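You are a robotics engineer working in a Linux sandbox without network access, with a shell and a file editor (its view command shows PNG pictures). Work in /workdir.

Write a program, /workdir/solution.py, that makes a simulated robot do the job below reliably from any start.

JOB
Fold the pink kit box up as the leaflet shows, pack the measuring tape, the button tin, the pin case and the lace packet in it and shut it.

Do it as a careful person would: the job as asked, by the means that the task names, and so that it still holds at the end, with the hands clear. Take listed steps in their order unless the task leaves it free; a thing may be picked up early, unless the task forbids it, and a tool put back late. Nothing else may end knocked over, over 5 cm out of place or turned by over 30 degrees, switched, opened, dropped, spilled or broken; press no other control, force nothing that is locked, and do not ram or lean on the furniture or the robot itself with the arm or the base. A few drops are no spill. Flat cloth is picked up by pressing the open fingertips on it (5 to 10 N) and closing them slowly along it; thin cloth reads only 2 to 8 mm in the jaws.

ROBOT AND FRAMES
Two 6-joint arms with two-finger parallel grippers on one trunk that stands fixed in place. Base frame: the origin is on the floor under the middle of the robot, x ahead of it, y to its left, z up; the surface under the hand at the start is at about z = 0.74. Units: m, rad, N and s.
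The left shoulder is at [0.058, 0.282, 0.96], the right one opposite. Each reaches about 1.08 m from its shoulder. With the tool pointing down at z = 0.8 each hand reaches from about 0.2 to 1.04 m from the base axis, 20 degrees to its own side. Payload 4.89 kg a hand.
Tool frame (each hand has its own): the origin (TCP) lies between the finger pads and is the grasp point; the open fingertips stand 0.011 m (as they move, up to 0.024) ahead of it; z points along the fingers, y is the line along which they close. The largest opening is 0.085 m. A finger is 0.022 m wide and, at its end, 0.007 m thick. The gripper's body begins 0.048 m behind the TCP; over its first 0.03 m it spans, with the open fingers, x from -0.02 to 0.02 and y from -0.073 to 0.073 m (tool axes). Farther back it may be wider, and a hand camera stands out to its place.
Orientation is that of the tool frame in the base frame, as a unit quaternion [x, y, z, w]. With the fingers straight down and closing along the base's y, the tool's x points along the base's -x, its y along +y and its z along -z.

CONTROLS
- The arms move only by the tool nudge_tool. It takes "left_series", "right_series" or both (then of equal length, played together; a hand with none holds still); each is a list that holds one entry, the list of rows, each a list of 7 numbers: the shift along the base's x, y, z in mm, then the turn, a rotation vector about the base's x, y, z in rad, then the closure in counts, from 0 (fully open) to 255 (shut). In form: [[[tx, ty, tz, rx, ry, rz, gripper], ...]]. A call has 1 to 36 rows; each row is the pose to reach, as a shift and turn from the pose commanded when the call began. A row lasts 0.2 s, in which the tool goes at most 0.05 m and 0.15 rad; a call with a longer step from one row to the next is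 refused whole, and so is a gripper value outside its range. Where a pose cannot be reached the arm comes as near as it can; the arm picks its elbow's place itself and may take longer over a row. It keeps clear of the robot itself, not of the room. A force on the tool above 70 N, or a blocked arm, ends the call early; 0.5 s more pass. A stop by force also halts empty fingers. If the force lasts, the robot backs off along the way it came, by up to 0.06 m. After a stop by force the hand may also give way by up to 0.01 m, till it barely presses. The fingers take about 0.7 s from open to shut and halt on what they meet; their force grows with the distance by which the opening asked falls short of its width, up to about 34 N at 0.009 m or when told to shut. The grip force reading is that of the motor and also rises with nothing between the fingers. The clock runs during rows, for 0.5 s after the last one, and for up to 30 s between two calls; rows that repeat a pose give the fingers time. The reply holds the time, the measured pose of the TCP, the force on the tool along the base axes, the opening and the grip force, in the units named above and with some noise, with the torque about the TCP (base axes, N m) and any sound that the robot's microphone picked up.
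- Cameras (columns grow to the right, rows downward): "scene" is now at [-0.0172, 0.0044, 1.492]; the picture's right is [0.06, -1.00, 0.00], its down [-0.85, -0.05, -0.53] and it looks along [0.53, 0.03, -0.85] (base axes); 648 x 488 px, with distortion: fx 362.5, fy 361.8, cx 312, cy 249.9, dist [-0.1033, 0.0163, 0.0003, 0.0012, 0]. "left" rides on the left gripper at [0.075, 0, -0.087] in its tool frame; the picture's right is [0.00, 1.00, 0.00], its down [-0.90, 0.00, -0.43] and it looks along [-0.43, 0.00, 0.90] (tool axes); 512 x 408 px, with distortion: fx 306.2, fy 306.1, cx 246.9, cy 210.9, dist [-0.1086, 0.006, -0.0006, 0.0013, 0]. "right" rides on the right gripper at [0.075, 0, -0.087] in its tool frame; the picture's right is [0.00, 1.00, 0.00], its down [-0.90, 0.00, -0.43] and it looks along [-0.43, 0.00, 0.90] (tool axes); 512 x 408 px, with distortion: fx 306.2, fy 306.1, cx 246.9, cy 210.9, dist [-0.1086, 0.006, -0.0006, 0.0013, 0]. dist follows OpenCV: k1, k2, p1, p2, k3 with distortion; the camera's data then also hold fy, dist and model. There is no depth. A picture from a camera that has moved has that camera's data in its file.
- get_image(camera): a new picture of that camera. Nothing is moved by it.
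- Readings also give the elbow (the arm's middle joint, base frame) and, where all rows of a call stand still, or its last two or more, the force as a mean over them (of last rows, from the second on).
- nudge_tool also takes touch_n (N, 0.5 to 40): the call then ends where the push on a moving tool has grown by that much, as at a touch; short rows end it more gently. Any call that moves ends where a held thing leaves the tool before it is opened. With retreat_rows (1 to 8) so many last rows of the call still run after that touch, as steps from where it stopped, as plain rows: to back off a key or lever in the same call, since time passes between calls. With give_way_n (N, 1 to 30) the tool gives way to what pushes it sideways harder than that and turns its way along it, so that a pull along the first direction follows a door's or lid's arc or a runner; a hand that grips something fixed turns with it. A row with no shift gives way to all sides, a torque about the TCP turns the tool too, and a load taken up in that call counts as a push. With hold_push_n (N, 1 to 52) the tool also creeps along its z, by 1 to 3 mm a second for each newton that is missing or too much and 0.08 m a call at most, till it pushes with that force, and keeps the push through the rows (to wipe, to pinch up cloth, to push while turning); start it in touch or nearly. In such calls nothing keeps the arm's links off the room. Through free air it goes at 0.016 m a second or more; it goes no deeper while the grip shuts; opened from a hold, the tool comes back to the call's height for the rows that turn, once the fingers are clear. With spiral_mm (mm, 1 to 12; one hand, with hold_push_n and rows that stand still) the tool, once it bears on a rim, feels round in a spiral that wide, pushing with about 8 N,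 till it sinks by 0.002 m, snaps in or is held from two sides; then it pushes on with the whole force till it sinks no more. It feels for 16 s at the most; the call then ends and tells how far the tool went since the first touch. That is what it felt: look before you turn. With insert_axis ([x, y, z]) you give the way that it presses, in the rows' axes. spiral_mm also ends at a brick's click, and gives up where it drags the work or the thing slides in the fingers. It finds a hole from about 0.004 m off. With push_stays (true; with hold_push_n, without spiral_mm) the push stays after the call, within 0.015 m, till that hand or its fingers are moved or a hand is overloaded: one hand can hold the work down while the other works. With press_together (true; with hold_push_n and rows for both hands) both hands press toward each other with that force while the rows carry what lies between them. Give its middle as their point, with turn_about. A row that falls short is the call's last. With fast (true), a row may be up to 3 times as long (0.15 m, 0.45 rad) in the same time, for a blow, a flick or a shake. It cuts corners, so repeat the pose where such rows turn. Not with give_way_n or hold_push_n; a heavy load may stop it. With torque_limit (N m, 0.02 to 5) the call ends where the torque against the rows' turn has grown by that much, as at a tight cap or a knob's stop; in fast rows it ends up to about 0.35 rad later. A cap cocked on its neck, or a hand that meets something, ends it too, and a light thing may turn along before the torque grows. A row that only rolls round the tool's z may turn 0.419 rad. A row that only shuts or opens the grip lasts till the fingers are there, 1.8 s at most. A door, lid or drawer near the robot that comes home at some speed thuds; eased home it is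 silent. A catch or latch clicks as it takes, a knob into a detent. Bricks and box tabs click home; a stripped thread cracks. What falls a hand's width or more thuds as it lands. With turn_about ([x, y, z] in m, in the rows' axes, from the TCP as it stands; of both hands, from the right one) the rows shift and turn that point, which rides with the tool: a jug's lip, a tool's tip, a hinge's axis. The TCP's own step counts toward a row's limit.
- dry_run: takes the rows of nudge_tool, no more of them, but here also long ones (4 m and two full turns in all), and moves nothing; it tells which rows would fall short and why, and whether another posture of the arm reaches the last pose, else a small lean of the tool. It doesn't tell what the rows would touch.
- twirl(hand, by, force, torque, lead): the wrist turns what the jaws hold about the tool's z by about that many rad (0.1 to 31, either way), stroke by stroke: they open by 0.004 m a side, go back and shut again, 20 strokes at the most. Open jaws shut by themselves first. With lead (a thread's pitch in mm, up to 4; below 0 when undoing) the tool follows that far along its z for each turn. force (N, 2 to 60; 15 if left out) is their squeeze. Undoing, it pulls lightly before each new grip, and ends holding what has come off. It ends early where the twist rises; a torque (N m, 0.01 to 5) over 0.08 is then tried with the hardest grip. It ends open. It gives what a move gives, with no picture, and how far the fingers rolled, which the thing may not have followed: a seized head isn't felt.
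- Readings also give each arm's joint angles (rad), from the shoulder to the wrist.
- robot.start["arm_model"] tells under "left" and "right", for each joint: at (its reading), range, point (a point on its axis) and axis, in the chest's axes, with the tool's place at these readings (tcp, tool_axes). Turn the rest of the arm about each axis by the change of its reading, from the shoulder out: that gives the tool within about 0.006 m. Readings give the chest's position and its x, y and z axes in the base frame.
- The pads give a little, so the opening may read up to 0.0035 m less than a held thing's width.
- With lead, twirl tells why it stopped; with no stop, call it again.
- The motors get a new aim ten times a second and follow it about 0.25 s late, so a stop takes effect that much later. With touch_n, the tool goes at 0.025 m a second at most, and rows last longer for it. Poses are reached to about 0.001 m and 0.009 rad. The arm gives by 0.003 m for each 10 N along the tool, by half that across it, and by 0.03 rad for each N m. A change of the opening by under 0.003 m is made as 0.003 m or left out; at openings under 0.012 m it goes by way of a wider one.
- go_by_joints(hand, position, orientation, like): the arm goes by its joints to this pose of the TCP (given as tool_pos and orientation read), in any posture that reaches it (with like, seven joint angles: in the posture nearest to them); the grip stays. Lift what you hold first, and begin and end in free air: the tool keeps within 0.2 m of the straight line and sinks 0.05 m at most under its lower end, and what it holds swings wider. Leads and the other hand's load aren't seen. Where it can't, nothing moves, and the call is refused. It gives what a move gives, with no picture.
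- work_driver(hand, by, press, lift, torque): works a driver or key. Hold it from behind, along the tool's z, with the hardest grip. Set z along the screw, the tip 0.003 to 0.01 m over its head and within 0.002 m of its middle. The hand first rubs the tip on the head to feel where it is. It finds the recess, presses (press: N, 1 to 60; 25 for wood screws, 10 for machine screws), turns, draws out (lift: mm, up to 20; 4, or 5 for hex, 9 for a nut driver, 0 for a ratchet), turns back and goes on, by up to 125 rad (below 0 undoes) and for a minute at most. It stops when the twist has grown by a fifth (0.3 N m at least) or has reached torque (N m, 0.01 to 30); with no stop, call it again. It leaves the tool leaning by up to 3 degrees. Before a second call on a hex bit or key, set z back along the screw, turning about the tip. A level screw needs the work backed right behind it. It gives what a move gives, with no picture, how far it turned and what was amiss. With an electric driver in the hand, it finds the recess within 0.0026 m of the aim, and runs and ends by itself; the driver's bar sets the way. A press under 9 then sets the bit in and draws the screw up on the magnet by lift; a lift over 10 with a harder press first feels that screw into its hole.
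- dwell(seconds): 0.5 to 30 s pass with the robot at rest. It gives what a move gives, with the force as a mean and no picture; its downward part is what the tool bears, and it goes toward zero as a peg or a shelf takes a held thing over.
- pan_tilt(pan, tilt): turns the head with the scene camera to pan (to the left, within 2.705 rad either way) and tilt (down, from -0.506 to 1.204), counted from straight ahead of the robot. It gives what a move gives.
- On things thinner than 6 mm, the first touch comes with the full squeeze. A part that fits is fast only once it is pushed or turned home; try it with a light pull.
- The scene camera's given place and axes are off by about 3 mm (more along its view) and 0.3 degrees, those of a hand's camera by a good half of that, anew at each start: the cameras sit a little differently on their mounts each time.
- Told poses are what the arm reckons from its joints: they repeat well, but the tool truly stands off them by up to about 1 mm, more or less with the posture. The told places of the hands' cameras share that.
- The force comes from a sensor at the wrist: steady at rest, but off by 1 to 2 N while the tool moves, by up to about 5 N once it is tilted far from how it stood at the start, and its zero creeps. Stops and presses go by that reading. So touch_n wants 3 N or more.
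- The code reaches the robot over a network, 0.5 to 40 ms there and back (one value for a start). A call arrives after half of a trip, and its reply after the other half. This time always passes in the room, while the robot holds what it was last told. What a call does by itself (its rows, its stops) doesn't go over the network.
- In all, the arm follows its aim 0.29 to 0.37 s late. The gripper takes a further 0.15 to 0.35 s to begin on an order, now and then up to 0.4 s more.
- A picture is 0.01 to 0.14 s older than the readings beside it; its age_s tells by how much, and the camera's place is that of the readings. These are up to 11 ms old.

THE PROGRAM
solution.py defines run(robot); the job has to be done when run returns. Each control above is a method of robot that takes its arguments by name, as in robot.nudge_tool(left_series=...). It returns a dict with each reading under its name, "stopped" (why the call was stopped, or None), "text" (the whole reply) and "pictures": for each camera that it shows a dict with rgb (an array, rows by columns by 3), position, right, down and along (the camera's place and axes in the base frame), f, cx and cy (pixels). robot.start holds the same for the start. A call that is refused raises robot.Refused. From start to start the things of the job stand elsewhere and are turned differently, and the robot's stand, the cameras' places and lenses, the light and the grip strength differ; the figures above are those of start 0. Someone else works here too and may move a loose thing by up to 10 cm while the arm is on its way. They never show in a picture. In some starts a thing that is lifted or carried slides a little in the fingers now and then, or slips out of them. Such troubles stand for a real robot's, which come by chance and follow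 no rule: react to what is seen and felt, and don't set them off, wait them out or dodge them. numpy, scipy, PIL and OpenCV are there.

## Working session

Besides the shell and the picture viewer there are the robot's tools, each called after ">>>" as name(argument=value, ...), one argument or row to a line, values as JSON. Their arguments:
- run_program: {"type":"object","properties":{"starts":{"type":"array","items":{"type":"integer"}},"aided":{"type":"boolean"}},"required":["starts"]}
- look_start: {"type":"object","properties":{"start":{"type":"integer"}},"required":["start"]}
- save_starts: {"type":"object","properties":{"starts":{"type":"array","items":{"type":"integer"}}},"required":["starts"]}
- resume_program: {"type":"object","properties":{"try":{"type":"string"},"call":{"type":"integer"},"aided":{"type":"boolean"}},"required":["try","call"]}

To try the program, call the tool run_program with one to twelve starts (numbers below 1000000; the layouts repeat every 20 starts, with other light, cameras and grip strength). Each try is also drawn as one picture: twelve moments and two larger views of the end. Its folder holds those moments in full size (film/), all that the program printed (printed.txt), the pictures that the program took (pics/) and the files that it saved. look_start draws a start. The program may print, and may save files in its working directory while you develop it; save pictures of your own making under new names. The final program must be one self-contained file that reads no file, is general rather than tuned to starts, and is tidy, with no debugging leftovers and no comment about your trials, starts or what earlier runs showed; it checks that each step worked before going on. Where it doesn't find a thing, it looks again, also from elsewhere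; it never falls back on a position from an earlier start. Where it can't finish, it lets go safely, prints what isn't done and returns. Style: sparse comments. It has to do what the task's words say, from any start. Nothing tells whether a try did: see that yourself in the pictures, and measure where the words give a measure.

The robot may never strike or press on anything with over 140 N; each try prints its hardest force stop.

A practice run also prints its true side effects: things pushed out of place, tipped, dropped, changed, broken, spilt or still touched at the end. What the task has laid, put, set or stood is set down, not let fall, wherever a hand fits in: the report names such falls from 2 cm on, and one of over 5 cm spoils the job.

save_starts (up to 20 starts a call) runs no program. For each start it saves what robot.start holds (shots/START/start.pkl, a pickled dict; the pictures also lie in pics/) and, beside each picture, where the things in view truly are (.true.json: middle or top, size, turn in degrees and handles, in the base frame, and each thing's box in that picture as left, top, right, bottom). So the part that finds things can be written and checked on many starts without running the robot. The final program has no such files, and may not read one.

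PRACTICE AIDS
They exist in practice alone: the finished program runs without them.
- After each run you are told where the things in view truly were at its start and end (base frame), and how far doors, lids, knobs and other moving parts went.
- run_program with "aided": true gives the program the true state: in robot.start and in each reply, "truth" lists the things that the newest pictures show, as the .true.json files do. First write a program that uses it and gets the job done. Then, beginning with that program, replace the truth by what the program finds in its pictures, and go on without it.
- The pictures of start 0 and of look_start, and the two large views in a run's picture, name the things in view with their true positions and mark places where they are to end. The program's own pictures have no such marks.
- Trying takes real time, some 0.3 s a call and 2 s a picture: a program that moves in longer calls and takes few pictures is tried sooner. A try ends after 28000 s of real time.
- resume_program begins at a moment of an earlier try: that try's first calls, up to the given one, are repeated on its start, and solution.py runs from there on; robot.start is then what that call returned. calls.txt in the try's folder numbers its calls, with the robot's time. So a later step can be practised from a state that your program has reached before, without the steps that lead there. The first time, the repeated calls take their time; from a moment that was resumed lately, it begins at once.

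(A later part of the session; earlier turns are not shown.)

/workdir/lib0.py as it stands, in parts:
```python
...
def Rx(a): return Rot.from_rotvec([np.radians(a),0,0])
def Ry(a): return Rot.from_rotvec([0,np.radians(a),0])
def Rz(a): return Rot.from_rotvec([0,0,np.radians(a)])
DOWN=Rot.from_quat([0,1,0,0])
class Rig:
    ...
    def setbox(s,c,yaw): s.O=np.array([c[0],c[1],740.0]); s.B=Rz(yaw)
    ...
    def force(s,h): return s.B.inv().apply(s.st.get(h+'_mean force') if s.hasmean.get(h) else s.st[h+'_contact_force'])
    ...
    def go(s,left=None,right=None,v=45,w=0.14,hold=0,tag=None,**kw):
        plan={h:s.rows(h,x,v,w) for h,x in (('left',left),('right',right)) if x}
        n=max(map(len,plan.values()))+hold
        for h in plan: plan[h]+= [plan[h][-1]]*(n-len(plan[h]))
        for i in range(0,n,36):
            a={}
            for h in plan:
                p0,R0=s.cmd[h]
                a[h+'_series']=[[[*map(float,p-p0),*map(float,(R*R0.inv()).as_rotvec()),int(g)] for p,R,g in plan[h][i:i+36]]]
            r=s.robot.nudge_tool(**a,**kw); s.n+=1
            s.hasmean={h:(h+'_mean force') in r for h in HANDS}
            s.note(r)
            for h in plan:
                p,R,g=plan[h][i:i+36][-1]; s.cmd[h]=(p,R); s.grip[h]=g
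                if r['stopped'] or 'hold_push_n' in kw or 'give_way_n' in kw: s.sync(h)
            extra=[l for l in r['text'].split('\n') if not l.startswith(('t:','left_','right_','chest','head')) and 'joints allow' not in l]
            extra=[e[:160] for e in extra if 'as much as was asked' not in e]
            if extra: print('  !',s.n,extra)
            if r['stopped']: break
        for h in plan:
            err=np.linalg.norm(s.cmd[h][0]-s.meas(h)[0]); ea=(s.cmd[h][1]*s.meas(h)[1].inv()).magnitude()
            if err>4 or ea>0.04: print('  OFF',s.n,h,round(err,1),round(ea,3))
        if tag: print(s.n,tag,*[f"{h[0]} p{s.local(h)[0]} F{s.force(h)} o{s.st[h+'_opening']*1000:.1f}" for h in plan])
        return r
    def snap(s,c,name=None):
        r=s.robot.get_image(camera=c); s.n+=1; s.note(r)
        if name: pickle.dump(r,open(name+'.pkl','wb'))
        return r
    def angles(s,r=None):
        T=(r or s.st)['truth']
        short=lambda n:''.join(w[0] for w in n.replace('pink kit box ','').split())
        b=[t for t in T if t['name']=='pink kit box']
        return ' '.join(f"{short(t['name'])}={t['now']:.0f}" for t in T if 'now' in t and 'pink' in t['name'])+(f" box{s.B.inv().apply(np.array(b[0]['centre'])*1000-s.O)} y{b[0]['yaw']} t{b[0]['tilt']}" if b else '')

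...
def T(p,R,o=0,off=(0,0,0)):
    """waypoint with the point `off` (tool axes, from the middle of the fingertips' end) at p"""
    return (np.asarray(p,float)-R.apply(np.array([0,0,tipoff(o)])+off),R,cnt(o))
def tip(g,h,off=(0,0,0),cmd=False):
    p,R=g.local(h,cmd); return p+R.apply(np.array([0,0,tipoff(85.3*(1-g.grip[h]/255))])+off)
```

>>> run_program(
  starts=[0],
  aided=true,
)

```text
start 0: the program ran to its end; ended at 40 s after 25 calls; force stops 0; side effects: kit box is still touched; picture: runs/009_start0/film.png
truly, at the start (base frame, m): pink kit box middle [0.457, 0.212, 0.741], turned 5.0 degrees; measuring tape middle [0.346, -0.138, 0.752], turned -74.0 degrees; pink kit box inside top [0.456, 0.214, 0.743], turned 5.0 degrees; button tin middle [0.424, -0.147, 0.754], turned -102.0 degrees; pin case middle [0.498, -0.147, 0.753], turned -90.0 degrees; lace packet middle [0.572, -0.154, 0.752], turned -97.0 degrees; pink kit box right side middle [0.572, 0.222, 0.741], turned to 0.0 degrees (shut 90.0, open 0.0); pink kit box right back ear middle [0.562, 0.327, 0.741], turned to 0.0 degrees (shut 90.0, open 0.0); box leaflet middle [0.796, 0.115, 0.873], turned -98.0 degrees; pink kit box right front ear middle [0.581, 0.115, 0.741], turned to -0.0 degrees (shut 90.0, open 0.0); pink kit box right lid wing middle [0.543, 0.43, 0.741], turned to 0.0 degrees (shut 90.0, open 0.0); folded yellow t-shirt middle [0.612, -0.445, 0.771], turned -89.0 degrees; pink kit box back wall middle [0.447, 0.317, 0.741], turned to -0.0 degrees (shut 90.0, open 0.0); notions tray middle [0.46, -0.146, 0.745], turned -94.0 degrees; folded yellow t-shirt middle [0.622, -0.441, 0.75], turned -91.0 degrees; pink kit box front wall middle [0.466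, 0.107, 0.741], turned to -0.0 degrees (shut 90.0, open 0.0)
truly, at the end (base frame, m): pink kit box middle [0.457, 0.212, 0.741], turned 5.0 degrees; measuring tape middle [0.346, -0.138, 0.752], turned -74.0 degrees; pink kit box inside top [0.456, 0.214, 0.743], turned 5.0 degrees; pink kit box back wall middle [0.447, 0.318, 0.741], turned to 0.2 degrees (shut 90.0, open 0.0); pink kit box right back ear middle [0.562, 0.327, 0.742], turned to 0.1 degrees (shut 90.0, open 0.0); pink kit box left back ear middle [0.332, 0.307, 0.742], turned to 0.1 degrees (shut 90.0, open 0.0); pink kit box right side middle [0.572, 0.223, 0.742], turned to 0.6 degrees (shut 90.0, open 0.0); pink kit box lid middle [0.438, 0.418, 0.742], turned to -0.1 degrees (shut 90.0, open 0.0); pink kit box left side middle [0.341, 0.202, 0.742], turned to 0.7 degrees (shut 90.0, open 0.0); pink kit box right front ear middle [0.581, 0.116, 0.742], turned to -0.0 degrees (shut 90.0, open 0.0); pink kit box right lid wing middle [0.543, 0.43, 0.742], turned to -0.0 degrees (shut 90.0, open 0.0); pink kit box left lid wing middle [0.333, 0.412, 0.742], turned to 0.0 degrees (shut 90.0, open 0.0); pink kit box front wall middle [0.466, 0.107, 0.742], turned to -0.0 degrees (shut 90.0, open 0.0); box leaflet middle [0.796, 0.115, 0.873], turned -98.0 degrees; pink kit box wall top middle [0.468, 0.08, 0.742], turned to -0.0 degrees (shut 90.0, open 0.0); pink kit box left front ear middle [0.351, 0.095, 0.742], turned to -0.0 degrees (shut 90.0, open 0.0)
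truly, parts that move: pink kit box right side turns from 90 (shut) to 0 (open) degrees: 0 at the start, 0 to 8 on the way, 0.6 at the end; pink kit box right back ear turns from 90 (shut) to 0 (open) degrees: 0 at the start, 0 to 0.1 on the way, 0.1 at the end; pink kit box right front ear turns from 90 (shut) to 0 (open) degrees: -0 at the start, -0 to -0 on the way, -0 at the end; pink kit box right lid wing turns from 90 (shut) to 0 (open) degrees: 0 at the start, 0 to 0 on the way, -0 at the end; pink kit box back wall turns from 90 (shut) to 0 (open) degrees: -0 at the start, -0 to 0.2 on the way, 0.2 at the end; pink kit box front wall turns from 90 (shut) to 0 (open) degrees: -0 at the start, -0 to -0 on the way, -0 at the end; pink kit box left back ear turns from 90 (shut) to 0 (open) degrees: 0 at the start, 0 to 0.1 on the way, 0.1 at the end; pink kit box lid turns from 90 (shut) to 0 (open) degrees: 0 at the start, -0.1 to 0 on the way, -0.1 at the end
table [-146.   -20.5    0.4] [0.2 0.5 0.7] 0.1 0.1
edge [-138.9  -19.9    0.7] [-0.6  0.6  0.2] 0.4 0.3
push [-138.7  -20.1    0.6] [-4.8 -0.2  1.8] 0.4 0.3
arc3 [-138.3  -20.1    2.1] [-4.4  0.5 -1. ] 2.1 1.8
arc6 [-138.1  -20.2    4.3] [-4.3  1.2 -1.3] 4.8 4.0
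arc9 [-137.8  -20.3    6.1] [-4.2  1.2 -1.9] 6.8 5.7
arc12 [-135.8  -19.8    9.9] [-0.1  0.4 -0.5] 0.7 0.6
rel [-145.8  -20.2   24.2] [ 0.1  0.2 -0.3] 0.7 0.6
table [145.4 -19.6   0.1] [0.1 0.1 0.4] 0.1 0.1
edge [140.  -20.1   0.9] [1.7 0.3 0.1] 1.2 1.0
push [140.4 -20.3  -0.1] [5.7 0.8 0.9] 0.1 0.1
arc3 [139.7 -20.3   1.4] [ 6.2  1.  -0.9] 2.0 1.7
arc6 [139.5 -20.6   3.4] [ 5.7 -0.9 -0.9] 4.3 3.6
arc9 [139.5 -20.3   5.8] [ 6.1 -0.8 -1.9] 7.1 5.9
arc12 [138.9 -20.    8.7] [ 5.8 -0.3 -0.9] 8.0 6.7
arc15 [136.3 -20.   12.3] [-0.3 -0.3  0.2] 0.6 0.5
rel [147.3 -20.5  23.7] [ 0.  -0.2  0.1] 0.6 0.5
```

```bash
cd /workdir; cat > e.py <<'EOF'
def run(robot):
    g=Rig(robot); g.setbox([456.5,212],5.0)
    RL=Rx(-35)*Rz(-90)*DOWN
    g.go(left=[T([0,65,150],RL,60),T([0,65,11],RL,60)])
    g.go(left=[T([0,65,11],RL,60)]*8,hold_push_n=40,push_stays=True,insert_axis=[0,0,-1])
    for name,sg,RR,o,off in [('left side',-1,Ry(-2.6)*Rz(90)*DOWN,85.3,(0,42.6,0)),('right side',1,DOWN,0,(11,0,0))]:
        def rep(t): print(t,tip(g,'right',off),g.force('right'),g.T[name]['now'],round(48*np.sin(np.radians(g.T[name]['now'])),1))
        P=lambda x,z:T([sg*x,-0,z],RR,o,off)
        g.go(right=[P(145,100),P(145,8)])
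        g.go(right=[P(145,-5)],v=3,touch_n=4); z=tip(g,'right',off)[2]
        g.go(right=[P(145,z+0.4)],hold=1)
        g.go(right=[P(135,z+0.4)],v=2,touch_n=4); x=abs(tip(g,'right',off)[0])
        g.go(right=[P(x,z-0.5),P(x-4.5,z-0.5)],hold=2); rep('push')
        x0=x-48; L=48
        for a in [6,12,18,24,30,36]:
            c,s=np.cos(np.radians(a)),np.sin(np.radians(a))
            g.go(right=[P(x0+(L-4.5)*c,z+(48-4.5)*s)]); rep('arc%d'%a)
            if a>5 and abs(g.force('right')[0])<1: break
        g.go(right=[P(x0+55,z+24)],v=10,hold=3); rep('rel')
        if g.T[name]['now']>6:
            g.go(right=[P(x0+55,z+1),P(x0+40,z+1)],v=10); rep('under')
            for a in [45,70,90,105,120,135]:
                c,s=np.cos(np.radians(a)),np.sin(np.radians(a))
                g.go(right=[P(x0+38*c+1.5*s,1.5+38*s-1.5*c)],v=10,hold=2); rep('push%d'%a)
                g.go(right=[P(x0+38*c+1.5*s+25*s,1.5+38*s-1.5*c-20*max(c,0))],v=10,hold=2); rep('   rel')
        g.go(right=[P(145,40),P(145,100)])
    robot.dwell(seconds=20)
    g.snap('scene','s1');print('     ',g.angles())
EOF
cat lib0.py e.py > solution.py
```

```text
(no output)
```

>>> run_program(
  starts=[0],
  aided=true,
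)

```text
start 0: the program ran to its end; ended at 109 s after 56 calls; force stops 0; side effects: kit box is still touched; picture: runs/010_start0/film.png
truly, at the start (base frame, m): pink kit box middle [0.457, 0.212, 0.741], turned 5.0 degrees; measuring tape middle [0.346, -0.138, 0.752], turned -74.0 degrees; pink kit box inside top [0.456, 0.214, 0.743], turned 5.0 degrees; button tin middle [0.424, -0.147, 0.754], turned -102.0 degrees; pin case middle [0.498, -0.147, 0.753], turned -90.0 degrees; lace packet middle [0.572, -0.154, 0.752], turned -97.0 degrees; pink kit box right side middle [0.572, 0.222, 0.741], turned to 0.0 degrees (shut 90.0, open 0.0); pink kit box right back ear middle [0.562, 0.327, 0.741], turned to 0.0 degrees (shut 90.0, open 0.0); box leaflet middle [0.796, 0.115, 0.873], turned -98.0 degrees; pink kit box right front ear middle [0.581, 0.115, 0.741], turned to -0.0 degrees (shut 90.0, open 0.0); pink kit box right lid wing middle [0.543, 0.43, 0.741], turned to 0.0 degrees (shut 90.0, open 0.0); folded yellow t-shirt middle [0.612, -0.445, 0.771], turned -89.0 degrees; pink kit box back wall middle [0.447, 0.317, 0.741], turned to -0.0 degrees (shut 90.0, open 0.0); notions tray middle [0.46, -0.146, 0.745], turned -94.0 degrees; folded yellow t-shirt middle [0.622, -0.441, 0.75], turned -91.0 degrees; pink kit box front wall middle [0.466, 0.107, 0.741], turned to -0.0 degrees (shut 90.0, open 0.0)
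truly, at the end (base frame, m): pink kit box middle [0.458, 0.214, 0.741], turned 5.0 degrees; measuring tape middle [0.346, -0.138, 0.752], turned -74.0 degrees; pink kit box inside top [0.458, 0.215, 0.743], turned 5.0 degrees; pink kit box back wall middle [0.449, 0.319, 0.742], turned to 0.5 degrees (shut 90.0, open 0.0); pink kit box left back ear middle [0.337, 0.309, 0.753], turned to 0.1 degrees (shut 90.0, open 0.0); pink kit box right back ear middle [0.56, 0.328, 0.754], turned to 0.2 degrees (shut 90.0, open 0.0); pink kit box right side middle [0.57, 0.223, 0.754], turned to 32.4 degrees (shut 90.0, open 0.0); pink kit box lid middle [0.44, 0.419, 0.742], turned to -0.5 degrees (shut 90.0, open 0.0); pink kit box left side middle [0.346, 0.204, 0.753], turned to 29.9 degrees (shut 90.0, open 0.0); pink kit box right front ear middle [0.579, 0.116, 0.754], turned to -0.0 degrees (shut 90.0, open 0.0); pink kit box left lid wing middle [0.335, 0.413, 0.742], turned to -0.0 degrees (shut 90.0, open 0.0); pink kit box right lid wing middle [0.545, 0.431, 0.742], turned to -0.0 degrees (shut 90.0, open 0.0); pink kit box front wall middle [0.467, 0.108, 0.742], turned to -0.1 degrees (shut 90.0, open 0.0); pink kit box wall top middle [0.47, 0.081, 0.742], turned to -0.0 degrees (shut 90.0, open 0.0); box leaflet middle [0.796, 0.115, 0.873], turned -98.0 degrees; pink kit box left front ear middle [0.356, 0.097, 0.753], turned to -0.0 degrees (shut 90.0, open 0.0)
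truly, parts that move: pink kit box right side turns from 90 (shut) to 0 (open) degrees: 0 at the start, 0 to 68.1 on the way, 32.4 at the end; pink kit box right back ear turns from 90 (shut) to 0 (open) degrees: 0 at the start, 0 to 0.2 on the way, 0.2 at the end; pink kit box right front ear turns from 90 (shut) to 0 (open) degrees: -0 at the start, -0 to -0 on the way, -0 at the end; pink kit box right lid wing turns from 90 (shut) to 0 (open) degrees: 0 at the start, 0 to 0 on the way, -0 at the end; pink kit box back wall turns from 90 (shut) to 0 (open) degrees: -0 at the start, -0 to 0.5 on the way, 0.5 at the end; pink kit box front wall turns from 90 (shut) to 0 (open) degrees: -0 at the start, -0.1 to -0 on the way, -0.1 at the end; pink kit box left back ear turns from 90 (shut) to 0 (open) degrees: 0 at the start, 0 to 0.2 on the way, 0.1 at the end; pink kit box lid turns from 90 (shut) to 0 (open) degrees: 0 at the start, -0.5 to 0 on the way, -0.5 at the end
push [-137.9   -0.1    0.3] [-10.4   0.5   2.1] 0.5 0.4
arc6 [-137.2   -0.2    3.8] [-8.6  0.3 -1.2] 4.3 3.6
arc12 [-136.4   -0.3    7.6] [-7.6  0.6 -2. ] 9.2 7.7
  OFF 10 right 4.1 0.012
arc18 [-135.3   -0.4   11.3] [-9.4  0.8 -2.3] 13.5 11.2
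arc24 [-133.8   -0.6   16.2] [-8.5  1.3 -2.2] 19.5 16.0
arc30 [-131.7   -0.6   20.6] [-8.2 -0.4 -1.8] 25.1 20.4
arc36 [-128.7   -0.7   25.5] [-8.   1.  -0.9] 31.7 25.2
rel [-145.6   -0.5   24. ] [ 0.6  0.4 -0.3] 9.8 8.2
  OFF 15 right 4.2 0.013
under [-135.2   -0.4    1.2] [-12.    0.2   1. ] 9.5 7.9
push45 [-121.1   -0.2   27.4] [-7.8 -2.5  1.2] 45.1 34.0
   rel [-136.1    0.1   13. ] [ 0.3  0.3 -0. ] 19.7 16.2
  OFF 18 right 5.5 0.021
push70 [-108.4    1.4   41.8] [-10.7  -0.8  11.8] 64.6 43.4
   rel [-128.7    0.8   29.7] [ 0.3  0.3 -0. ] 30.0 24.0
push90 [-92.    0.5  38.9] [-0.1  0.  -0.3] 30.0 24.0
   rel [-116.8    0.4   39.4] [ 0.4  0.2 -0.1] 30.0 24.0
push105 [-82.5   0.7  38.1] [-0.4 -0.1  0.1] 30.0 24.0
   rel [-106.4    0.3   38.2] [0.1 0.4 0.1] 30.0 24.0
push120 [-73.    0.6  34.8] [-0.1  0.3 -0.2] 30.0 24.0
   rel [-94.8   0.7  34.9] [ 0.1  0.  -0.5] 30.0 24.0
push135 [-65.    1.1  29. ] [-0.1  0.1  0.2] 30.0 24.0
   rel [-82.9   0.6  28.6] [ 0.4  0.2 -0.2] 30.0 24.0
push [142.9  -0.3  -0. ] [ 9.5 -0.6  1.1] 0.3 0.3
arc6 [142.5  -0.5   3.6] [10.1 -0.8 -1.1] 4.7 3.9
arc12 [141.5  -0.9   7.4] [ 9.9 -0.5 -1.5] 9.4 7.8
arc18 [140.4  -1.1  11.7] [ 9.2 -2.8 -2.6] 14.5 12.0
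arc24 [138.7  -1.1  17.1] [10.1 -2.7 -1.5] 21.0 17.2
arc30 [136.8  -1.   21.6] [ 9.5 -2.5 -1.2] 27.0 21.8
arc36 [134.4  -0.9  26. ] [10.  -2.9  0.8] 32.9 26.1
rel [149.4   0.4  23.4] [ 0.1 -0.4  0.3] 10.7 8.9
  OFF 41 right 4.6 0.012
under [139.9   0.4   2.9] [11.8  2.   1.9] 13.5 11.2
push45 [126.   -0.2  27.6] [ 6.3 -1.8  0.7] 47.8 35.6
   rel [141.    0.1  12.6] [0. 0. 0.] 21.2 17.4
push70 [112.    0.1  38.3] [ 5.7 -0.5  3. ] 68.1 44.5
   rel [133.3  -0.   29.4] [ 0.2  0.3 -0. ] 32.4 25.7
push90 [96.8  0.3 39.3] [-0.1 -0.1 -0.3] 32.4 25.7
   rel [121.4   0.3  38.9] [-0.1  0.3  0.1] 32.4 25.7
push105 [87.1  0.2 38.1] [-0.  0.  0.] 32.4 25.7
   rel [110.6  -0.2  38.4] [-0.1  0.1 -0.1] 32.4 25.7
push120 [77.4  0.1 34.9] [0.1 0.1 0. ] 32.4 25.7
   rel [99.4  0.6 34.4] [0.1 0.2 0.4] 32.4 25.7
push135 [69.4  0.8 28.7] [0.2 0.1 0.1] 32.4 25.7
   rel [87.2  0.5 29.5] [-0.1 -0.  -0.3] 32.4 25.7
      bw=0 lbe=0 rbe=0 rs=32 l=-0 ls=30 rfe=-0 llw=-0 rlw=-0 fw=-0 wt=-0 box[1.7 1.9 1. ] y5.0 t0
```

```bash
cd /workdir; cat > e.py <<'EOF'
def cs(a): return np.cos(np.radians(a)),np.sin(np.radians(a))
def run(robot):
    g=Rig(robot); g.setbox([456.5,212],5.0)
    RL=Rx(-40)*Rz(-90)*DOWN
    g.go(left=[T([0,65,150],RL,40),T([0,65,12],RL,40)])
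    g.go(left=[T([0,65,12],RL,40)]*8,hold_push_n=40,push_stays=True,insert_axis=[0,0,-1])
    for name,sg,RR,o,off in [('left side',-1,DOWN,0,(-11,0,0)),('right side',1,DOWN,0,(11,0,0))]:
        def rep(t): print(t,tip(g,'right',off),g.force('right'),g.T[name]['now'])
        P=lambda x,z:T([sg*x,-35,z],RR,o,off)
        g.go(right=[P(147,100),P(147,8)])
        g.go(right=[P(147,-5)],v=3,touch_n=4); z=tip(g,'right',off)[2]
        g.go(right=[P(147,z+0.4)],hold=1)
        g.go(right=[P(135,z+0.4)],v=2,touch_n=4); x=abs(tip(g,'right',off)[0])
        g.go(right=[P(x,z-0.5),P(x-4.5,z-0.5)],hold=2); rep('push')
        x0=x-48
        g.go(right=[P(x0+43.5*cs(a)[0],z+43.5*cs(a)[1]) for a in range(4,45,4)]); rep('arc')
        g.go(right=[P(x0+52,z+24),P(x0+52,z+3)],v=10); rep('rel')
        def path(a0,a1):
            W=[]
            for a in list(range(a0,a1,10))+[a1]:
                c,s=cs(a)
                W.append(P(x0+48*c+1.5*s,1.5+48*s-1.5*c-12) if a<=90 else P(x0+37*c+1.5*s,1.5+37*s-1.5*c))
            return W
        if sg<0:
            for a in [90,120,150,165,175]:
                g.go(right=path(20 if a==90 else 60,a),v=10,hold=2); rep('push%d'%a)
                g.go(right=path(30 if a==90 else 50,a)[::-1],v=15,hold=2); rep('   rel')
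        else:
            g.go(right=path(20,90),v=10,hold=2); rep('push')
            for k in range(3):
                robot.dwell(seconds=10); g.go(right=path(90,90),hold=2); rep(' dwell')
            g.go(right=path(30,90)[::-1],v=15,hold=2); rep('   rel')
            for k in range(3):
                g.go(right=path(40,90),v=15,hold=2); rep('push')
                g.go(right=path(30,90)[::-1],v=15,hold=2); rep('   rel')
        g.go(right=[P(147,40),P(147,100)])
    robot.dwell(seconds=30)
    g.snap('scene','s1');print('     ',g.angles())
EOF
cat lib0.py e.py > solution.py
```

```text
(no output)
```

>>> run_program(
  starts=[0],
  aided=true,
)

```text
start 0: the program ran to its end; ended at 154 s after 44 calls; force stops 0; side effects: kit box is still touched; picture: runs/011_start0/film.png
truly, at the start (base frame, m): pink kit box middle [0.457, 0.212, 0.741], turned 5.0 degrees; measuring tape middle [0.346, -0.138, 0.752], turned -74.0 degrees; pink kit box inside top [0.456, 0.214, 0.743], turned 5.0 degrees; button tin middle [0.424, -0.147, 0.754], turned -102.0 degrees; pin case middle [0.498, -0.147, 0.753], turned -90.0 degrees; lace packet middle [0.572, -0.154, 0.752], turned -97.0 degrees; pink kit box right side middle [0.572, 0.222, 0.741], turned to 0.0 degrees (shut 90.0, open 0.0); pink kit box right back ear middle [0.562, 0.327, 0.741], turned to 0.0 degrees (shut 90.0, open 0.0); box leaflet middle [0.796, 0.115, 0.873], turned -98.0 degrees; pink kit box right front ear middle [0.581, 0.115, 0.741], turned to -0.0 degrees (shut 90.0, open 0.0); pink kit box right lid wing middle [0.543, 0.43, 0.741], turned to 0.0 degrees (shut 90.0, open 0.0); folded yellow t-shirt middle [0.612, -0.445, 0.771], turned -89.0 degrees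; pink kit box back wall middle [0.447, 0.317, 0.741], turned to -0.0 degrees (shut 90.0, open 0.0); notions tray middle [0.46, -0.146, 0.745], turned -94.0 degrees; folded yellow t-shirt middle [0.622, -0.441, 0.75], turned -91.0 degrees; pink kit box front wall middle [0.466, 0.107, 0.741], turned to -0.0 degrees (shut 90.0, open 0.0)
truly, at the end (base frame, m): pink kit box middle [0.458, 0.213, 0.741], turned 5.0 degrees; measuring tape middle [0.346, -0.138, 0.752], turned -74.0 degrees; pink kit box inside top [0.457, 0.215, 0.743], turned 5.0 degrees; button tin middle [0.424, -0.147, 0.754], turned -102.0 degrees; pink kit box back wall middle [0.448, 0.319, 0.741], turned to 0.3 degrees (shut 90.0, open 0.0); pink kit box left back ear middle [0.333, 0.308, 0.742], turned to 0.3 degrees (shut 90.0, open 0.0); pink kit box right back ear middle [0.563, 0.328, 0.742], turned to 0.3 degrees (shut 90.0, open 0.0); pink kit box lid middle [0.439, 0.419, 0.742], turned to -0.3 degrees (shut 90.0, open 0.0); pink kit box right side middle [0.573, 0.223, 0.742], turned to 0.2 degrees (shut 90.0, open 0.0); pink kit box left side middle [0.342, 0.203, 0.742], turned to 0.2 degrees (shut 90.0, open 0.0); pink kit box right front ear middle [0.582, 0.116, 0.742], turned to -0.0 degrees (shut 90.0, open 0.0); pink kit box left lid wing middle [0.334, 0.412, 0.742], turned to -0.0 degrees (shut 90.0, open 0.0); pink kit box right lid wing middle [0.544, 0.431, 0.742], turned to -0.0 degrees (shut 90.0, open 0.0); pink kit box front wall middle [0.467, 0.108, 0.742], turned to -0.0 degrees (shut 90.0, open 0.0); box leaflet middle [0.796, 0.115, 0.873], turned -98.0 degrees; pink kit box wall top middle [0.469, 0.081, 0.742], turned to -0.0 degrees (shut 90.0, open 0.0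)
truly, parts that move: pink kit box right side turns from 90 (shut) to 0 (open) degrees: 0 at the start, 0 to 0.4 on the way, 0.2 at the end; pink kit box right back ear turns from 90 (shut) to 0 (open) degrees: 0 at the start, 0 to 0.3 on the way, 0.3 at the end; pink kit box right front ear turns from 90 (shut) to 0 (open) degrees: -0 at the start, -0 to -0 on the way, -0 at the end; pink kit box right lid wing turns from 90 (shut) to 0 (open) degrees: 0 at the start, 0 to 0 on the way, -0 at the end; pink kit box back wall turns from 90 (shut) to 0 (open) degrees: -0 at the start, -0 to 0.3 on the way, 0.3 at the end; pink kit box front wall turns from 90 (shut) to 0 (open) degrees: -0 at the start, -0 to -0 on the way, -0 at the end; pink kit box left back ear turns from 90 (shut) to 0 (open) degrees: 0 at the start, 0 to 0.3 on the way, 0.3 at the end; pink kit box lid turns from 90 (shut) to 0 (open) degrees: 0 at the start, -0.3 to 0 on the way, -0.3 at the end
push [-138.3  -35.1    0.1] [-10.4  -0.    3.6] 0.1
arc [-122.4  -35.2   30.3] [-0.4  0.   0.1] 0.1
rel [-142.8  -34.6    2.9] [0.2 0.4 0.6] 0.1
push90 [-92.  -35.   37.7] [-0.1  0.2 -0.2] 0.1
   rel [-133.   -34.8   12.1] [0.  0.2 0. ] 0.1
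push120 [-73.5 -34.8  34.1] [-0.   0.4  0.1] 0.1
   rel [-122.7  -34.9   24.8] [0.1 0.2 0.3] 0.1
push150 [-59.2 -34.7  21.2] [-0.2  0.  -0.2] 0.1
   rel [-122.4  -35.5   24.9] [0.  0.1 0.4] 0.1
push165 [-55.1 -35.   12.5] [-0.   0.2  0.4] 0.2
   rel [-122.9  -34.9   25.1] [0.  0.1 0.5] 0.2
push175 [-54.2 -35.5   6.1] [-0.6  0.4  0.1] 0.2
   rel [-123.2  -35.    25.5] [ 0.2 -0.1 -0.2] 0.2
push [140.7 -35.5   0.2] [ 9.9  0.3 -0.2] 0.3
arc [124.1 -34.8  30.2] [ 0.2 -0.2 -0.3] 0.1
rel [144.9 -34.9   3. ] [-0.1  0.4  0.5] 0.1
push [ 94.5 -34.8  37.6] [0.1 0.1 0.3] 0.1
 dwell [ 94.6 -34.8  37.5] [0.3 0.3 0.3] 0.1
 dwell [ 94.6 -34.8  37.5] [0.4 0.3 0.4] 0.1
 dwell [ 94.6 -34.8  37.5] [0.3 0.3 0.4] 0.1
   rel [135.6 -34.1  12.5] [-0.2  0.4  0.3] 0.1
push [ 94.8 -34.4  37.4] [0.4 0.3 0. ] 0.2
   rel [135.4 -34.3  12.1] [0.  0.4 0.1] 0.2
push [ 94.8 -34.7  37.3] [0.2 0.2 0.4] 0.2
   rel [135.2 -34.7  12. ] [-0.2  0.3  0.3] 0.2
push [ 94.5 -34.9  37.2] [0.2 0.1 0. ] 0.2
   rel [135.4 -35.1  12.5] [0.2 0.4 0.4] 0.2
      bw=0 lbe=0 rbe=0 l=-0 rs=0 ls=0 rfe=-0 llw=-0 rlw=-0 fw=-0 box[1.6 0.9 1. ] y5.0 t0
```

```bash
cd /workdir; cat > e.py <<'EOF'
def cs(a): return np.cos(np.radians(a)),np.sin(np.radians(a))
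def run(robot):
    g=Rig(robot); g.setbox([456.5,212],5.0)
    RL=Rx(-40)*Rz(-90)*DOWN
    g.go(left=[T([0,65,150],RL,70),T([0,65,12],RL,70)])
    g.go(left=[T([0,65,12],RL,70)]*8,hold_push_n=40,push_stays=True,insert_axis=[0,0,-1])
    name,sg,RR,o,off=('right side',1,DOWN,0,(11,0,0))
    def rep(t): print(t,tip(g,'right',off),g.force('right'),g.T[name]['now'],round(48*np.sin(np.radians(g.T[name]['now'])),1),g.angles().split('box')[-1])
    for y,d,steps in [(0,4.5,[3,6,9]),(0,4.5,[9]),(0,4.5,[1,2,3,4,5,6,7,8,9]),(-35,4.5,[3,6,9]),(0,6.5,[3,6,9]),(0,4.5,[4,8,12]),(0,6.5,[4,8,12])]:
        P=lambda x,z:T([sg*x,y,z],RR,o,off)
        g.go(right=[P(147,60),P(147,6)])
        g.go(right=[P(147,-5)],v=3,touch_n=4); z=tip(g,'right',off)[2]
        g.go(right=[P(147,z+0.4)],hold=1)
        g.go(right=[P(135,z+0.4)],v=2,touch_n=4); x=abs(tip(g,'right',off)[0])
        print('---',y,d,steps,round(x,1),round(z,1),g.T[name]['now'])
        g.go(right=[P(x,z-0.5),P(x-d,z-0.5)],hold=2); rep('push')
        x0=x-48
        g.go(right=[P(x0+(48-d)*cs(a)[0],z+(48-d)*cs(a)[1]) for a in steps]); rep('arc')
        g.go(right=[P(x0+52,z+14),P(x0+40,z+14),P(x0+40,z+1),P(x0+40,z+14)],v=10)
EOF
cat lib0.py e.py > solution.py
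```

```text
(no output)
```

>>> run_program(
  starts=[0],
  aided=true,
)

```text
start 0: the program ran to its end; ended at 87 s after 51 calls; force stops 0; side effects: kit box is still touched; picture: runs/012_start0/film.png
truly, at the start (base frame, m): pink kit box middle [0.457, 0.212, 0.741], turned 5.0 degrees; measuring tape middle [0.346, -0.138, 0.752], turned -74.0 degrees; pink kit box inside top [0.456, 0.214, 0.743], turned 5.0 degrees; button tin middle [0.424, -0.147, 0.754], turned -102.0 degrees; pin case middle [0.498, -0.147, 0.753], turned -90.0 degrees; lace packet middle [0.572, -0.154, 0.752], turned -97.0 degrees; pink kit box right side middle [0.572, 0.222, 0.741], turned to 0.0 degrees (shut 90.0, open 0.0); pink kit box right back ear middle [0.562, 0.327, 0.741], turned to 0.0 degrees (shut 90.0, open 0.0); box leaflet middle [0.796, 0.115, 0.873], turned -98.0 degrees; pink kit box right front ear middle [0.581, 0.115, 0.741], turned to -0.0 degrees (shut 90.0, open 0.0); pink kit box right lid wing middle [0.543, 0.43, 0.741], turned to 0.0 degrees (shut 90.0, open 0.0); folded yellow t-shirt middle [0.612, -0.445, 0.771], turned -89.0 degrees; pink kit box back wall middle [0.447, 0.317, 0.741], turned to -0.0 degrees (shut 90.0, open 0.0); notions tray middle [0.46, -0.146, 0.745], turned -94.0 degrees; folded yellow t-shirt middle [0.622, -0.441, 0.75], turned -91.0 degrees; pink kit box front wall middle [0.466, 0.107, 0.741], turned to -0.0 degrees (shut 90.0, open 0.0)
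truly, at the end (base frame, m): pink kit box middle [0.454, 0.213, 0.741], turned 4.0 degrees; measuring tape middle [0.346, -0.138, 0.752], turned -74.0 degrees; pink kit box inside top [0.454, 0.214, 0.743], turned 4.0 degrees; pink kit box back wall middle [0.446, 0.318, 0.741], turned to 0.3 degrees (shut 90.0, open 0.0); pink kit box right side middle [0.569, 0.221, 0.742], turned to 0.1 degrees (shut 90.0, open 0.0); pink kit box right back ear middle [0.561, 0.326, 0.742], turned to 0.3 degrees (shut 90.0, open 0.0); pink kit box right front ear middle [0.577, 0.114, 0.742], turned to -0.0 degrees (shut 90.0, open 0.0); pink kit box left back ear middle [0.331, 0.309, 0.742], turned to 0.2 degrees (shut 90.0, open 0.0); pink kit box lid middle [0.439, 0.418, 0.742], turned to -0.3 degrees (shut 90.0, open 0.0); pink kit box left side middle [0.338, 0.204, 0.742], turned to 0.2 degrees (shut 90.0, open 0.0); pink kit box right lid wing middle [0.544, 0.429, 0.742], turned to -0.0 degrees (shut 90.0, open 0.0); pink kit box left lid wing middle [0.333, 0.414, 0.742], turned to -0.0 degrees (shut 90.0, open 0.0); pink kit box front wall middle [0.461, 0.107, 0.742], turned to -0.0 degrees (shut 90.0, open 0.0); pink kit box wall top middle [0.463, 0.08, 0.742], turned to -0.0 degrees (shut 90.0, open 0.0); pink kit box left front ear middle [0.346, 0.097, 0.742], turned to -0.0 degrees (shut 90.0, open 0.0); pink kit box inner wall middle [0.465, 0.053, 0.742], turned to -0.0 degrees (shut 90.0, open 0.0)
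truly, parts that move: pink kit box right side turns from 90 (shut) to 0 (open) degrees: 0 at the start, 0 to 10.5 on the way, 0.1 at the end; pink kit box right back ear turns from 90 (shut) to 0 (open) degrees: 0 at the start, 0 to 0.3 on the way, 0.3 at the end; pink kit box right front ear turns from 90 (shut) to 0 (open) degrees: -0 at the start, -0 to -0 on the way, -0 at the end; pink kit box right lid wing turns from 90 (shut) to 0 (open) degrees: 0 at the start, 0 to 0 on the way, -0 at the end; pink kit box back wall turns from 90 (shut) to 0 (open) degrees: -0 at the start, -0 to 0.3 on the way, 0.3 at the end; pink kit box front wall turns from 90 (shut) to 0 (open) degrees: -0 at the start, -0 to -0 on the way, -0 at the end; pink kit box left back ear turns from 90 (shut) to 0 (open) degrees: 0 at the start, 0 to 0.2 on the way, 0.2 at the end; pink kit box lid turns from 90 (shut) to 0 (open) degrees: 0 at the start, -0.3 to 0 on the way, -0.3 at the end
--- 0 4.5 [3, 6, 9] 139.6 0.0 0.3
push [139.1  -0.7  -0. ] [11.3  3.1  1.3] 0.1 0.1 [-0.5  0.   1. ] y5.0 t0
arc [138.3  -0.9   5.7] [11.7  1.  -2. ] 6.7 5.6 [-0.5  0.   1. ] y5.0 t0
--- 0 4.5 [9] 138.9 -0.0 0.4
  OFF 14 right 4.3 0.016
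push [138.9  -0.4   0.2] [11.   2.   1.7] 0.1 0.1 [-0.5  0.   1. ] y5.0 t0
  OFF 15 right 4.1 0.016
arc [138.2  -0.3   5.7] [10.7 -0.6 -1.5] 7.2 6.0 [-0.5  0.   1. ] y5.0 t0
--- 0 4.5 [1, 2, 3, 4, 5, 6, 7, 8, 9] 138.8 0.0 0.3
  OFF 21 right 4.4 0.008
push [138.7  -0.3   0.4] [11.4  1.   0.3] 0.4 0.3 [-0.5  0.   1. ] y5.0 t0
arc [137.6  -0.6   6.3] [11.3  0.5 -1.4] 7.5 6.3 [-1.5  0.1  1. ] y5.0 t0
--- -35 4.5 [3, 6, 9] 138.0 0.1 0.7
  OFF 28 right 4.1 0.01
push [137.7 -34.9   0.3] [10.9  1.7  0.2] 0.3 0.3 [-1.4  1.1  1. ] y5.0 t0
arc [137.  -35.2   5.8] [10.9 -0.5 -1.5] 7.1 5.9 [-1.5  0.1  1. ] y4.0 t0
--- 0 6.5 [3, 6, 9] 137.8 -0.0 0.8
  OFF 35 right 6.1 0.016
push [137.7  -0.6  -0.1] [14.6  0.5  0.5] 0.2 0.2 [-1.4  1.1  1. ] y4.0 t0
  OFF 36 right 5.7 0.016
arc [136.8  -0.7   6.7] [14.6  0.6 -0.7] 8.1 6.8 [-2.4  1.2  1. ] y4.0 t0
--- 0 4.5 [4, 8, 12] 137.3 -0.0 0.3
  OFF 42 right 4.3 0.011
push [137.3  -0.4   0.1] [10.7 -0.5  0.2] 0.1 0.1 [-2.4  1.2  1. ] y4.0 t0
  OFF 43 right 4.2 0.011
arc [136.3   0.    8.5] [10.9 -0.1 -2.3] 10.4 8.7 [-2.4  1.2  1. ] y4.0 t0
--- 0 6.5 [4, 8, 12] 137.4 0.2 1.0
  OFF 49 right 5.6 0.019
push [136.9  -0.3   0.4] [15.1  2.6  0. ] 0.6 0.5 [-2.4  1.2  1. ] y4.0 t0
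  OFF 50 right 5.2 0.016
arc [135.6  -0.5   8.5] [13.6  0.8 -1.4] 10.5 8.7 [-2.4  1.2  1. ] y4.0 t0
```

```bash
cd /workdir; cat > e.py <<'EOF'
def cs(a): return np.cos(np.radians(a)),np.sin(np.radians(a))
def run(robot):
    g=Rig(robot); g.setbox([456.5,212],5.0)
    RL=Rx(-40)*Rz(-90)*DOWN
    g.go(left=[T([0,65,150],RL,50),T([0,65,12],RL,50)])
    g.go(left=[T([0,65,12],RL,50)]*8,hold_push_n=40,push_stays=True,insert_axis=[0,0,-1])
    for name,sg,RR,o,off in [('left side',-1,DOWN,0,(-11,0,0)),('right side',1,DOWN,0,(11,0,0))]:
        def rep(t): print(t,tip(g,'right',off),g.force('right'),g.T[name]['now'])
        P=lambda x,z:T([sg*x,-25,z],RR,o,off)
        for parts in ([[range(4,45,4)],[range(4,25,4),range(28,45,4)],[[a] for a in range(4,45,8)]] if sg<0 else [[range(4,17,4),range(20,33,4),range(36,45,4)],[[a] for a in range(4,45,8)]]):
            g.go(right=[P(147,100),P(147,8)])
            g.go(right=[P(147,-5)],v=3,touch_n=4); z=tip(g,'right',off)[2]
            g.go(right=[P(147,z+0.4)],hold=1)
            g.go(right=[P(135,z+0.4)],v=2,touch_n=4); x=abs(tip(g,'right',off)[0])
            g.go(right=[P(x,z-0.5),P(x-4.5,z-0.5)],hold=2); rep('push')
            x0=x-48
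            for part in parts:
                g.go(right=[P(x0+43.5*cs(a)[0],z+43.5*cs(a)[1]) for a in part]); rep('arc')
            g.go(right=[P(x0+52,z+24),P(x0+52,z+3)],v=10); rep('rel')
            if g.T[name]['now']>8: break
        def path(a0,a1):
            W=[]
            for a in list(range(a0,a1,10))+[a1]:
                c,s=cs(a)
                W.append(P(x0+48*c+1.5*s,1.5+48*s-1.5*c-12) if a<=90 else P(x0+37*c+1.5*s,1.5+37*s-1.5*c))
            return W
        if sg<0:
            for a in [90,120,150,165,175]:
                g.go(right=path(20 if a==90 else 60,a),v=10,hold=2); rep('push%d'%a)
                g.go(right=path(30 if a==90 else 50,a)[::-1],v=15,hold=2); rep('   rel')
        else:
            g.go(right=path(20,90),v=10,hold=2); rep('push')
            for k in range(2):
                robot.dwell(seconds=15); g.go(right=path(90,90),hold=2); rep(' dwell')
            g.go(right=path(30,90)[::-1],v=15,hold=2); rep('   rel')
            for k in range(2):
                g.go(right=path(40,90),v=15,hold=2); rep('push')
                g.go(right=path(30,90)[::-1],v=15,hold=2); rep('   rel')
        g.go(right=[P(147,40),P(147,100)])
    robot.dwell(seconds=30)
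    g.snap('scene','s1');print('     ',g.angles())
EOF
sed -i 's/if err>4 or ea>0.04/if err>8 or ea>0.05/' lib0.py; cat lib0.py e.py > solution.py
```

```text
(no output)
```

>>> run_program(
  starts=[0],
  aided=true,
)

```text
start 0: the program ran to its end; ended at 193 s after 74 calls; force stops 0; side effects: kit box is still touched; picture: runs/013_start0/film.png
truly, at the start (base frame, m): pink kit box middle [0.457, 0.212, 0.741], turned 5.0 degrees; measuring tape middle [0.346, -0.138, 0.752], turned -74.0 degrees; pink kit box inside top [0.456, 0.214, 0.743], turned 5.0 degrees; button tin middle [0.424, -0.147, 0.754], turned -102.0 degrees; pin case middle [0.498, -0.147, 0.753], turned -90.0 degrees; lace packet middle [0.572, -0.154, 0.752], turned -97.0 degrees; pink kit box right side middle [0.572, 0.222, 0.741], turned to 0.0 degrees (shut 90.0, open 0.0); pink kit box right back ear middle [0.562, 0.327, 0.741], turned to 0.0 degrees (shut 90.0, open 0.0); box leaflet middle [0.796, 0.115, 0.873], turned -98.0 degrees; pink kit box right front ear middle [0.581, 0.115, 0.741], turned to -0.0 degrees (shut 90.0, open 0.0); pink kit box right lid wing middle [0.543, 0.43, 0.741], turned to 0.0 degrees (shut 90.0, open 0.0); folded yellow t-shirt middle [0.612, -0.445, 0.771], turned -89.0 degrees; pink kit box back wall middle [0.447, 0.317, 0.741], turned to -0.0 degrees (shut 90.0, open 0.0); notions tray middle [0.46, -0.146, 0.745], turned -94.0 degrees; folded yellow t-shirt middle [0.622, -0.441, 0.75], turned -91.0 degrees; pink kit box front wall middle [0.466, 0.107, 0.741], turned to -0.0 degrees (shut 90.0, open 0.0)
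truly, at the end (base frame, m): pink kit box middle [0.458, 0.214, 0.741], turned 5.0 degrees; measuring tape middle [0.346, -0.138, 0.752], turned -74.0 degrees; pink kit box inside top [0.458, 0.216, 0.743], turned 5.0 degrees; button tin middle [0.424, -0.147, 0.754], turned -102.0 degrees; pink kit box back wall middle [0.449, 0.319, 0.741], turned to 0.4 degrees (shut 90.0, open 0.0); pink kit box left back ear middle [0.341, 0.304, 0.765], turned to -38.2 degrees (shut 90.0, open 0.0); pink kit box right back ear middle [0.555, 0.328, 0.76], turned to 0.3 degrees (shut 90.0, open 0.0); pink kit box right side middle [0.565, 0.223, 0.76], turned to 50.6 degrees (shut 90.0, open 0.0); pink kit box left side middle [0.367, 0.206, 0.766], turned to 89.0 degrees (shut 90.0, open 0.0); pink kit box lid middle [0.441, 0.42, 0.742], turned to -0.4 degrees (shut 90.0, open 0.0); pink kit box right front ear middle [0.574, 0.116, 0.76], turned to -0.0 degrees (shut 90.0, open 0.0); pink kit box left lid wing middle [0.335, 0.414, 0.742], turned to -0.0 degrees (shut 90.0, open 0.0); pink kit box right lid wing middle [0.545, 0.432, 0.742], turned to -0.0 degrees (shut 90.0, open 0.0); pink kit box front wall middle [0.467, 0.109, 0.742], turned to -0.0 degrees (shut 90.0, open 0.0); box leaflet middle [0.796, 0.115, 0.873], turned -98.0 degrees; pink kit box left front ear middle [0.357, 0.104, 0.765], turned to -38.2 degrees (shut 90.0, open 0.0)
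truly, parts that move: pink kit box right side turns from 90 (shut) to 0 (open) degrees: 0 at the start, 0 to 87.8 on the way, 50.6 at the end; pink kit box right back ear turns from 90 (shut) to 0 (open) degrees: 0 at the start, 0 to 0.3 on the way, 0.3 at the end; pink kit box right front ear turns from 90 (shut) to 0 (open) degrees: -0 at the start, -0 to -0 on the way, -0 at the end; pink kit box right lid wing turns from 90 (shut) to 0 (open) degrees: 0 at the start, 0 to 0 on the way, -0 at the end; pink kit box back wall turns from 90 (shut) to 0 (open) degrees: -0 at the start, -0 to 0.4 on the way, 0.4 at the end; pink kit box front wall turns from 90 (shut) to 0 (open) degrees: -0 at the start, -0 to -0 on the way, -0 at the end; pink kit box left back ear turns from 90 (shut) to 0 (open) degrees: 0 at the start, -77.8 to 0.2 on the way, -38.2 at the end; pink kit box lid turns from 90 (shut) to 0 (open) degrees: 0 at the start, -0.4 to 0 on the way, -0.4 at the end
push [-138.4  -25.     0.2] [-10.8  -0.2   3.7] 0.1
arc [-122.   -24.5   30.3] [-0.3  0.3 -0.3] 0.1
rel [-143.  -25.    3.] [ 0.1 -0.2  0.4] 0.1
push [-137.   -24.6   -0.2] [-11.6  -0.6   3.2] 0.1
arc [-133.3  -25.3   15.1] [-10.4   0.   -2.1] 18.7
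arc [-120.5  -25.1   29.9] [-0.4  0.2 -0.4] 3.0
rel [-141.2  -25.1    2.6] [ 0.1 -0.6  0.3] 3.0
push [-135.4  -24.9   -0.2] [-11.8  -2.2   3.5] 2.6
arc [-135.   -25.1    1.3] [-10.6  -1.4   0.2] 4.4
arc [-134.   -24.9    7.3] [-10.4  -1.4  -0.7] 11.6
arc [-132.7  -24.9   12.4] [-10.2  -2.1  -1.1] 18.0
arc [-130.2  -24.8   18.9] [-10.8  -2.3  -0.1] 26.3
arc [-126.9  -24.8   25.1] [-9.9  0.5  1.1] 34.4
arc [-122.9  -24.9   30. ] [-10.9   0.3   3.3] 42.0
rel [-139.7  -25.1    3.1] [ 0.2 -0.   0.2] 16.5
push90 [-90.1 -24.2  37.9] [-3.5  0.2  2. ] 87.6
   rel [-130.1  -25.1   11.4] [ 0.2 -0.   0.1] 43.5
push120 [-72.  -24.5  34.4] [-4.2  1.7  1. ] 116.1
   rel [-119.5  -24.6   25.1] [0.1 0.2 0.6] 59.4
push150 [-58.3 -24.4  24.2] [-10.5  -0.8   8.6] 142.3
   rel [-119.7  -25.2   25.3] [ 0.2  0.2 -0. ] 73.7
push165 [-54.9 -24.5  19.5] [-14.6  -4.   20.2] 151.7
   rel [-119.6  -24.8   24.9] [-0.2  0.2 -0.1] 82.5
push175 [-52.1 -24.5  13.9] [-9.7 -2.8 19.5] 160.9
   rel [-119.7  -25.1   25. ] [0.3 0.1 0. ] 89.1
push [143.4 -25.6  -0. ] [9.4 0.8 0.5] 0.3
arc [141.4 -26.3  10.7] [ 9.7 -0.  -2.9] 13.4
arc [133.3 -25.   22.1] [0.3 0.1 0. ] 0.1
arc [128.3 -25.5  29.6] [ 0.2 -0.1 -0.3] 0.1
rel [148.7 -25.6   2.5] [-0.1  0.2  0.6] 0.1
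push [141.4 -25.7   0.1] [10.8  1.9  0.2] 0.3
arc [141.3 -25.6   2.7] [ 9.2 -0.1 -0.6] 3.5
arc [140.4 -25.7   8.4] [ 9.5 -0.2 -1.9] 10.3
arc [138.8 -25.9  13.8] [10.4 -0.  -2.1] 17.2
arc [136.5 -26.   19.9] [10.5 -0.6 -1. ] 24.8
arc [133.  -26.   26.4] [10.1 -1.1  0.9] 33.5
arc [129.1 -26.2  31.9] [ 9.9 -0.8  2.6] 41.4
rel [146.7 -25.4   3. ] [0.  0.2 0.3] 15.7
push [ 96.6 -25.3  38.1] [3.8 0.7 1.8] 87.0
 dwell [ 96.3 -25.3  38. ] [3.2 0.5 1.8] 87.4
 dwell [ 96.3 -25.3  38. ] [3.1 0.4 1.7] 87.4
   rel [136.3 -24.9  11.7] [0.2 0.3 0.2] 50.6
push [ 96.2 -25.   36.9] [2.8 0.2 1. ] 87.7
   rel [136.5 -25.4  11.7] [0.  0.5 0.2] 50.6
push [ 96.1 -25.2  36.9] [3.  0.5 1. ] 87.8
   rel [136.7 -25.3  11.7] [-0.4  0.4  0.7] 50.7
      bw=0 lbe=-38 rbe=0 rs=51 ls=89 l=-0 rfe=-0 llw=-0 rlw=-0 fw=-0 box[1.7 1.9 1. ] y5.0 t0
```

```bash
cd /workdir; cat >> lib0.py <<'EOF'
def cs(a): return np.cos(np.radians(a)),np.sin(np.radians(a))
class Flap:
    def __init__(s,g,h,name,edge,out,L,R):
        s.g,s.h,s.name,s.L,s.R=g,h,name,L,R
        s.out=np.array([*out,0.]); s.hinge=np.array([*edge,0.])-L*s.out
        s.off=np.array([-11*np.sign(R.apply([1,0,0])@s.out),0,0])
    def P(s,r,z): return T(s.hinge+r*s.out+[0,0,z],s.R,0,s.off)
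    def go(s,W,**k): return s.g.go(**{s.h:W},**k)
    def at(s):
        p=tip(s.g,s.h,s.off)-s.hinge; return np.array([p@s.out,p[2]])
    def rep(s,t): print(s.name,t,s.at(),s.g.force(s.h),s.g.T[s.name]['now'] if s.name in s.g.T else None)
    def lift(s,top=44,d=4.5):
        L=s.L
        s.go([s.P(L+7,90),s.P(L+7,7)])
        s.go([s.P(L+7,-5)],v=3,touch_n=4); z=s.at()[1]
        s.go([s.P(L+7,z+0.5)],hold=1)
        s.go([s.P(L-6,z+0.5)],v=2,touch_n=4); r=s.at()[0]
        s.hinge=s.hinge+(r-L)*s.out+[0,0,z]
        s.go([s.P(L,-0.5),s.P(L-d,-0.5)],hold=2)
        for a in range(4,top+1,8): s.go([s.P((L-d)*cs(a)[0],(L-d)*cs(a)[1])])
        s.rep('lift')
        s.go([s.P(L+4,24),s.P(L+4,3)],v=10)
    def path(s,a0,a1):
        W=[];L=s.L
        for a in list(range(a0,a1,10))+[a1]:
            c,n=cs(a)
            W.append(s.P(L*c+1.5*n,max(1.5,1.5+L*n-1.5*c-12)) if a<=90 else s.P((L-11)*c+1.5*n,1.5+(L-11)*n-1.5*c))
        return W
EOF
cat > e.py <<'EOF'
def run(robot):
    g=Rig(robot); g.setbox([456.5,212],5.0)
    RL=Rx(-40)*Rz(-90)*DOWN
    g.go(left=[T([0,65,150],RL,50),T([0,65,12],RL,50)])
    g.go(left=[T([0,65,12],RL,50)]*8,hold_push_n=40,push_stays=True,insert_axis=[0,0,-1])
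    for name,sg,plan in [('left side',-1,[(122,0),(122,5),(122,10),(122,20),(122,30),(122,60)]),('right side',1,[(125,0),(130,0),(135,0),(140,0),(140,30),(146,30),(152,30)])]:
        f=Flap(g,'right',name,(sg*139.5,-25),(sg,0),48,DOWN)
        f.lift()
        f.go(f.path(20,60),v=10)
        for a,t in plan:
            f.go(f.path(60,a),v=10,hold=2)
            while t>0: robot.dwell(seconds=min(t,30)); t-=30
            f.rep('push%d'%a); e=g.T[name.split()[0]+' back ear']['now']
            f.go(f.path(50,a)[::-1],v=15,hold=2); print('     rest',g.T[name]['now'],'ear',e,g.T[name.split()[0]+' back ear']['now'])
        f.go([f.P(55,40),f.P(55,100)])
    robot.dwell(seconds=30)
    g.snap('scene','s1');print('     ',g.angles())
EOF
cat lib0.py e.py > solution.py
```

```text
(no output)
```

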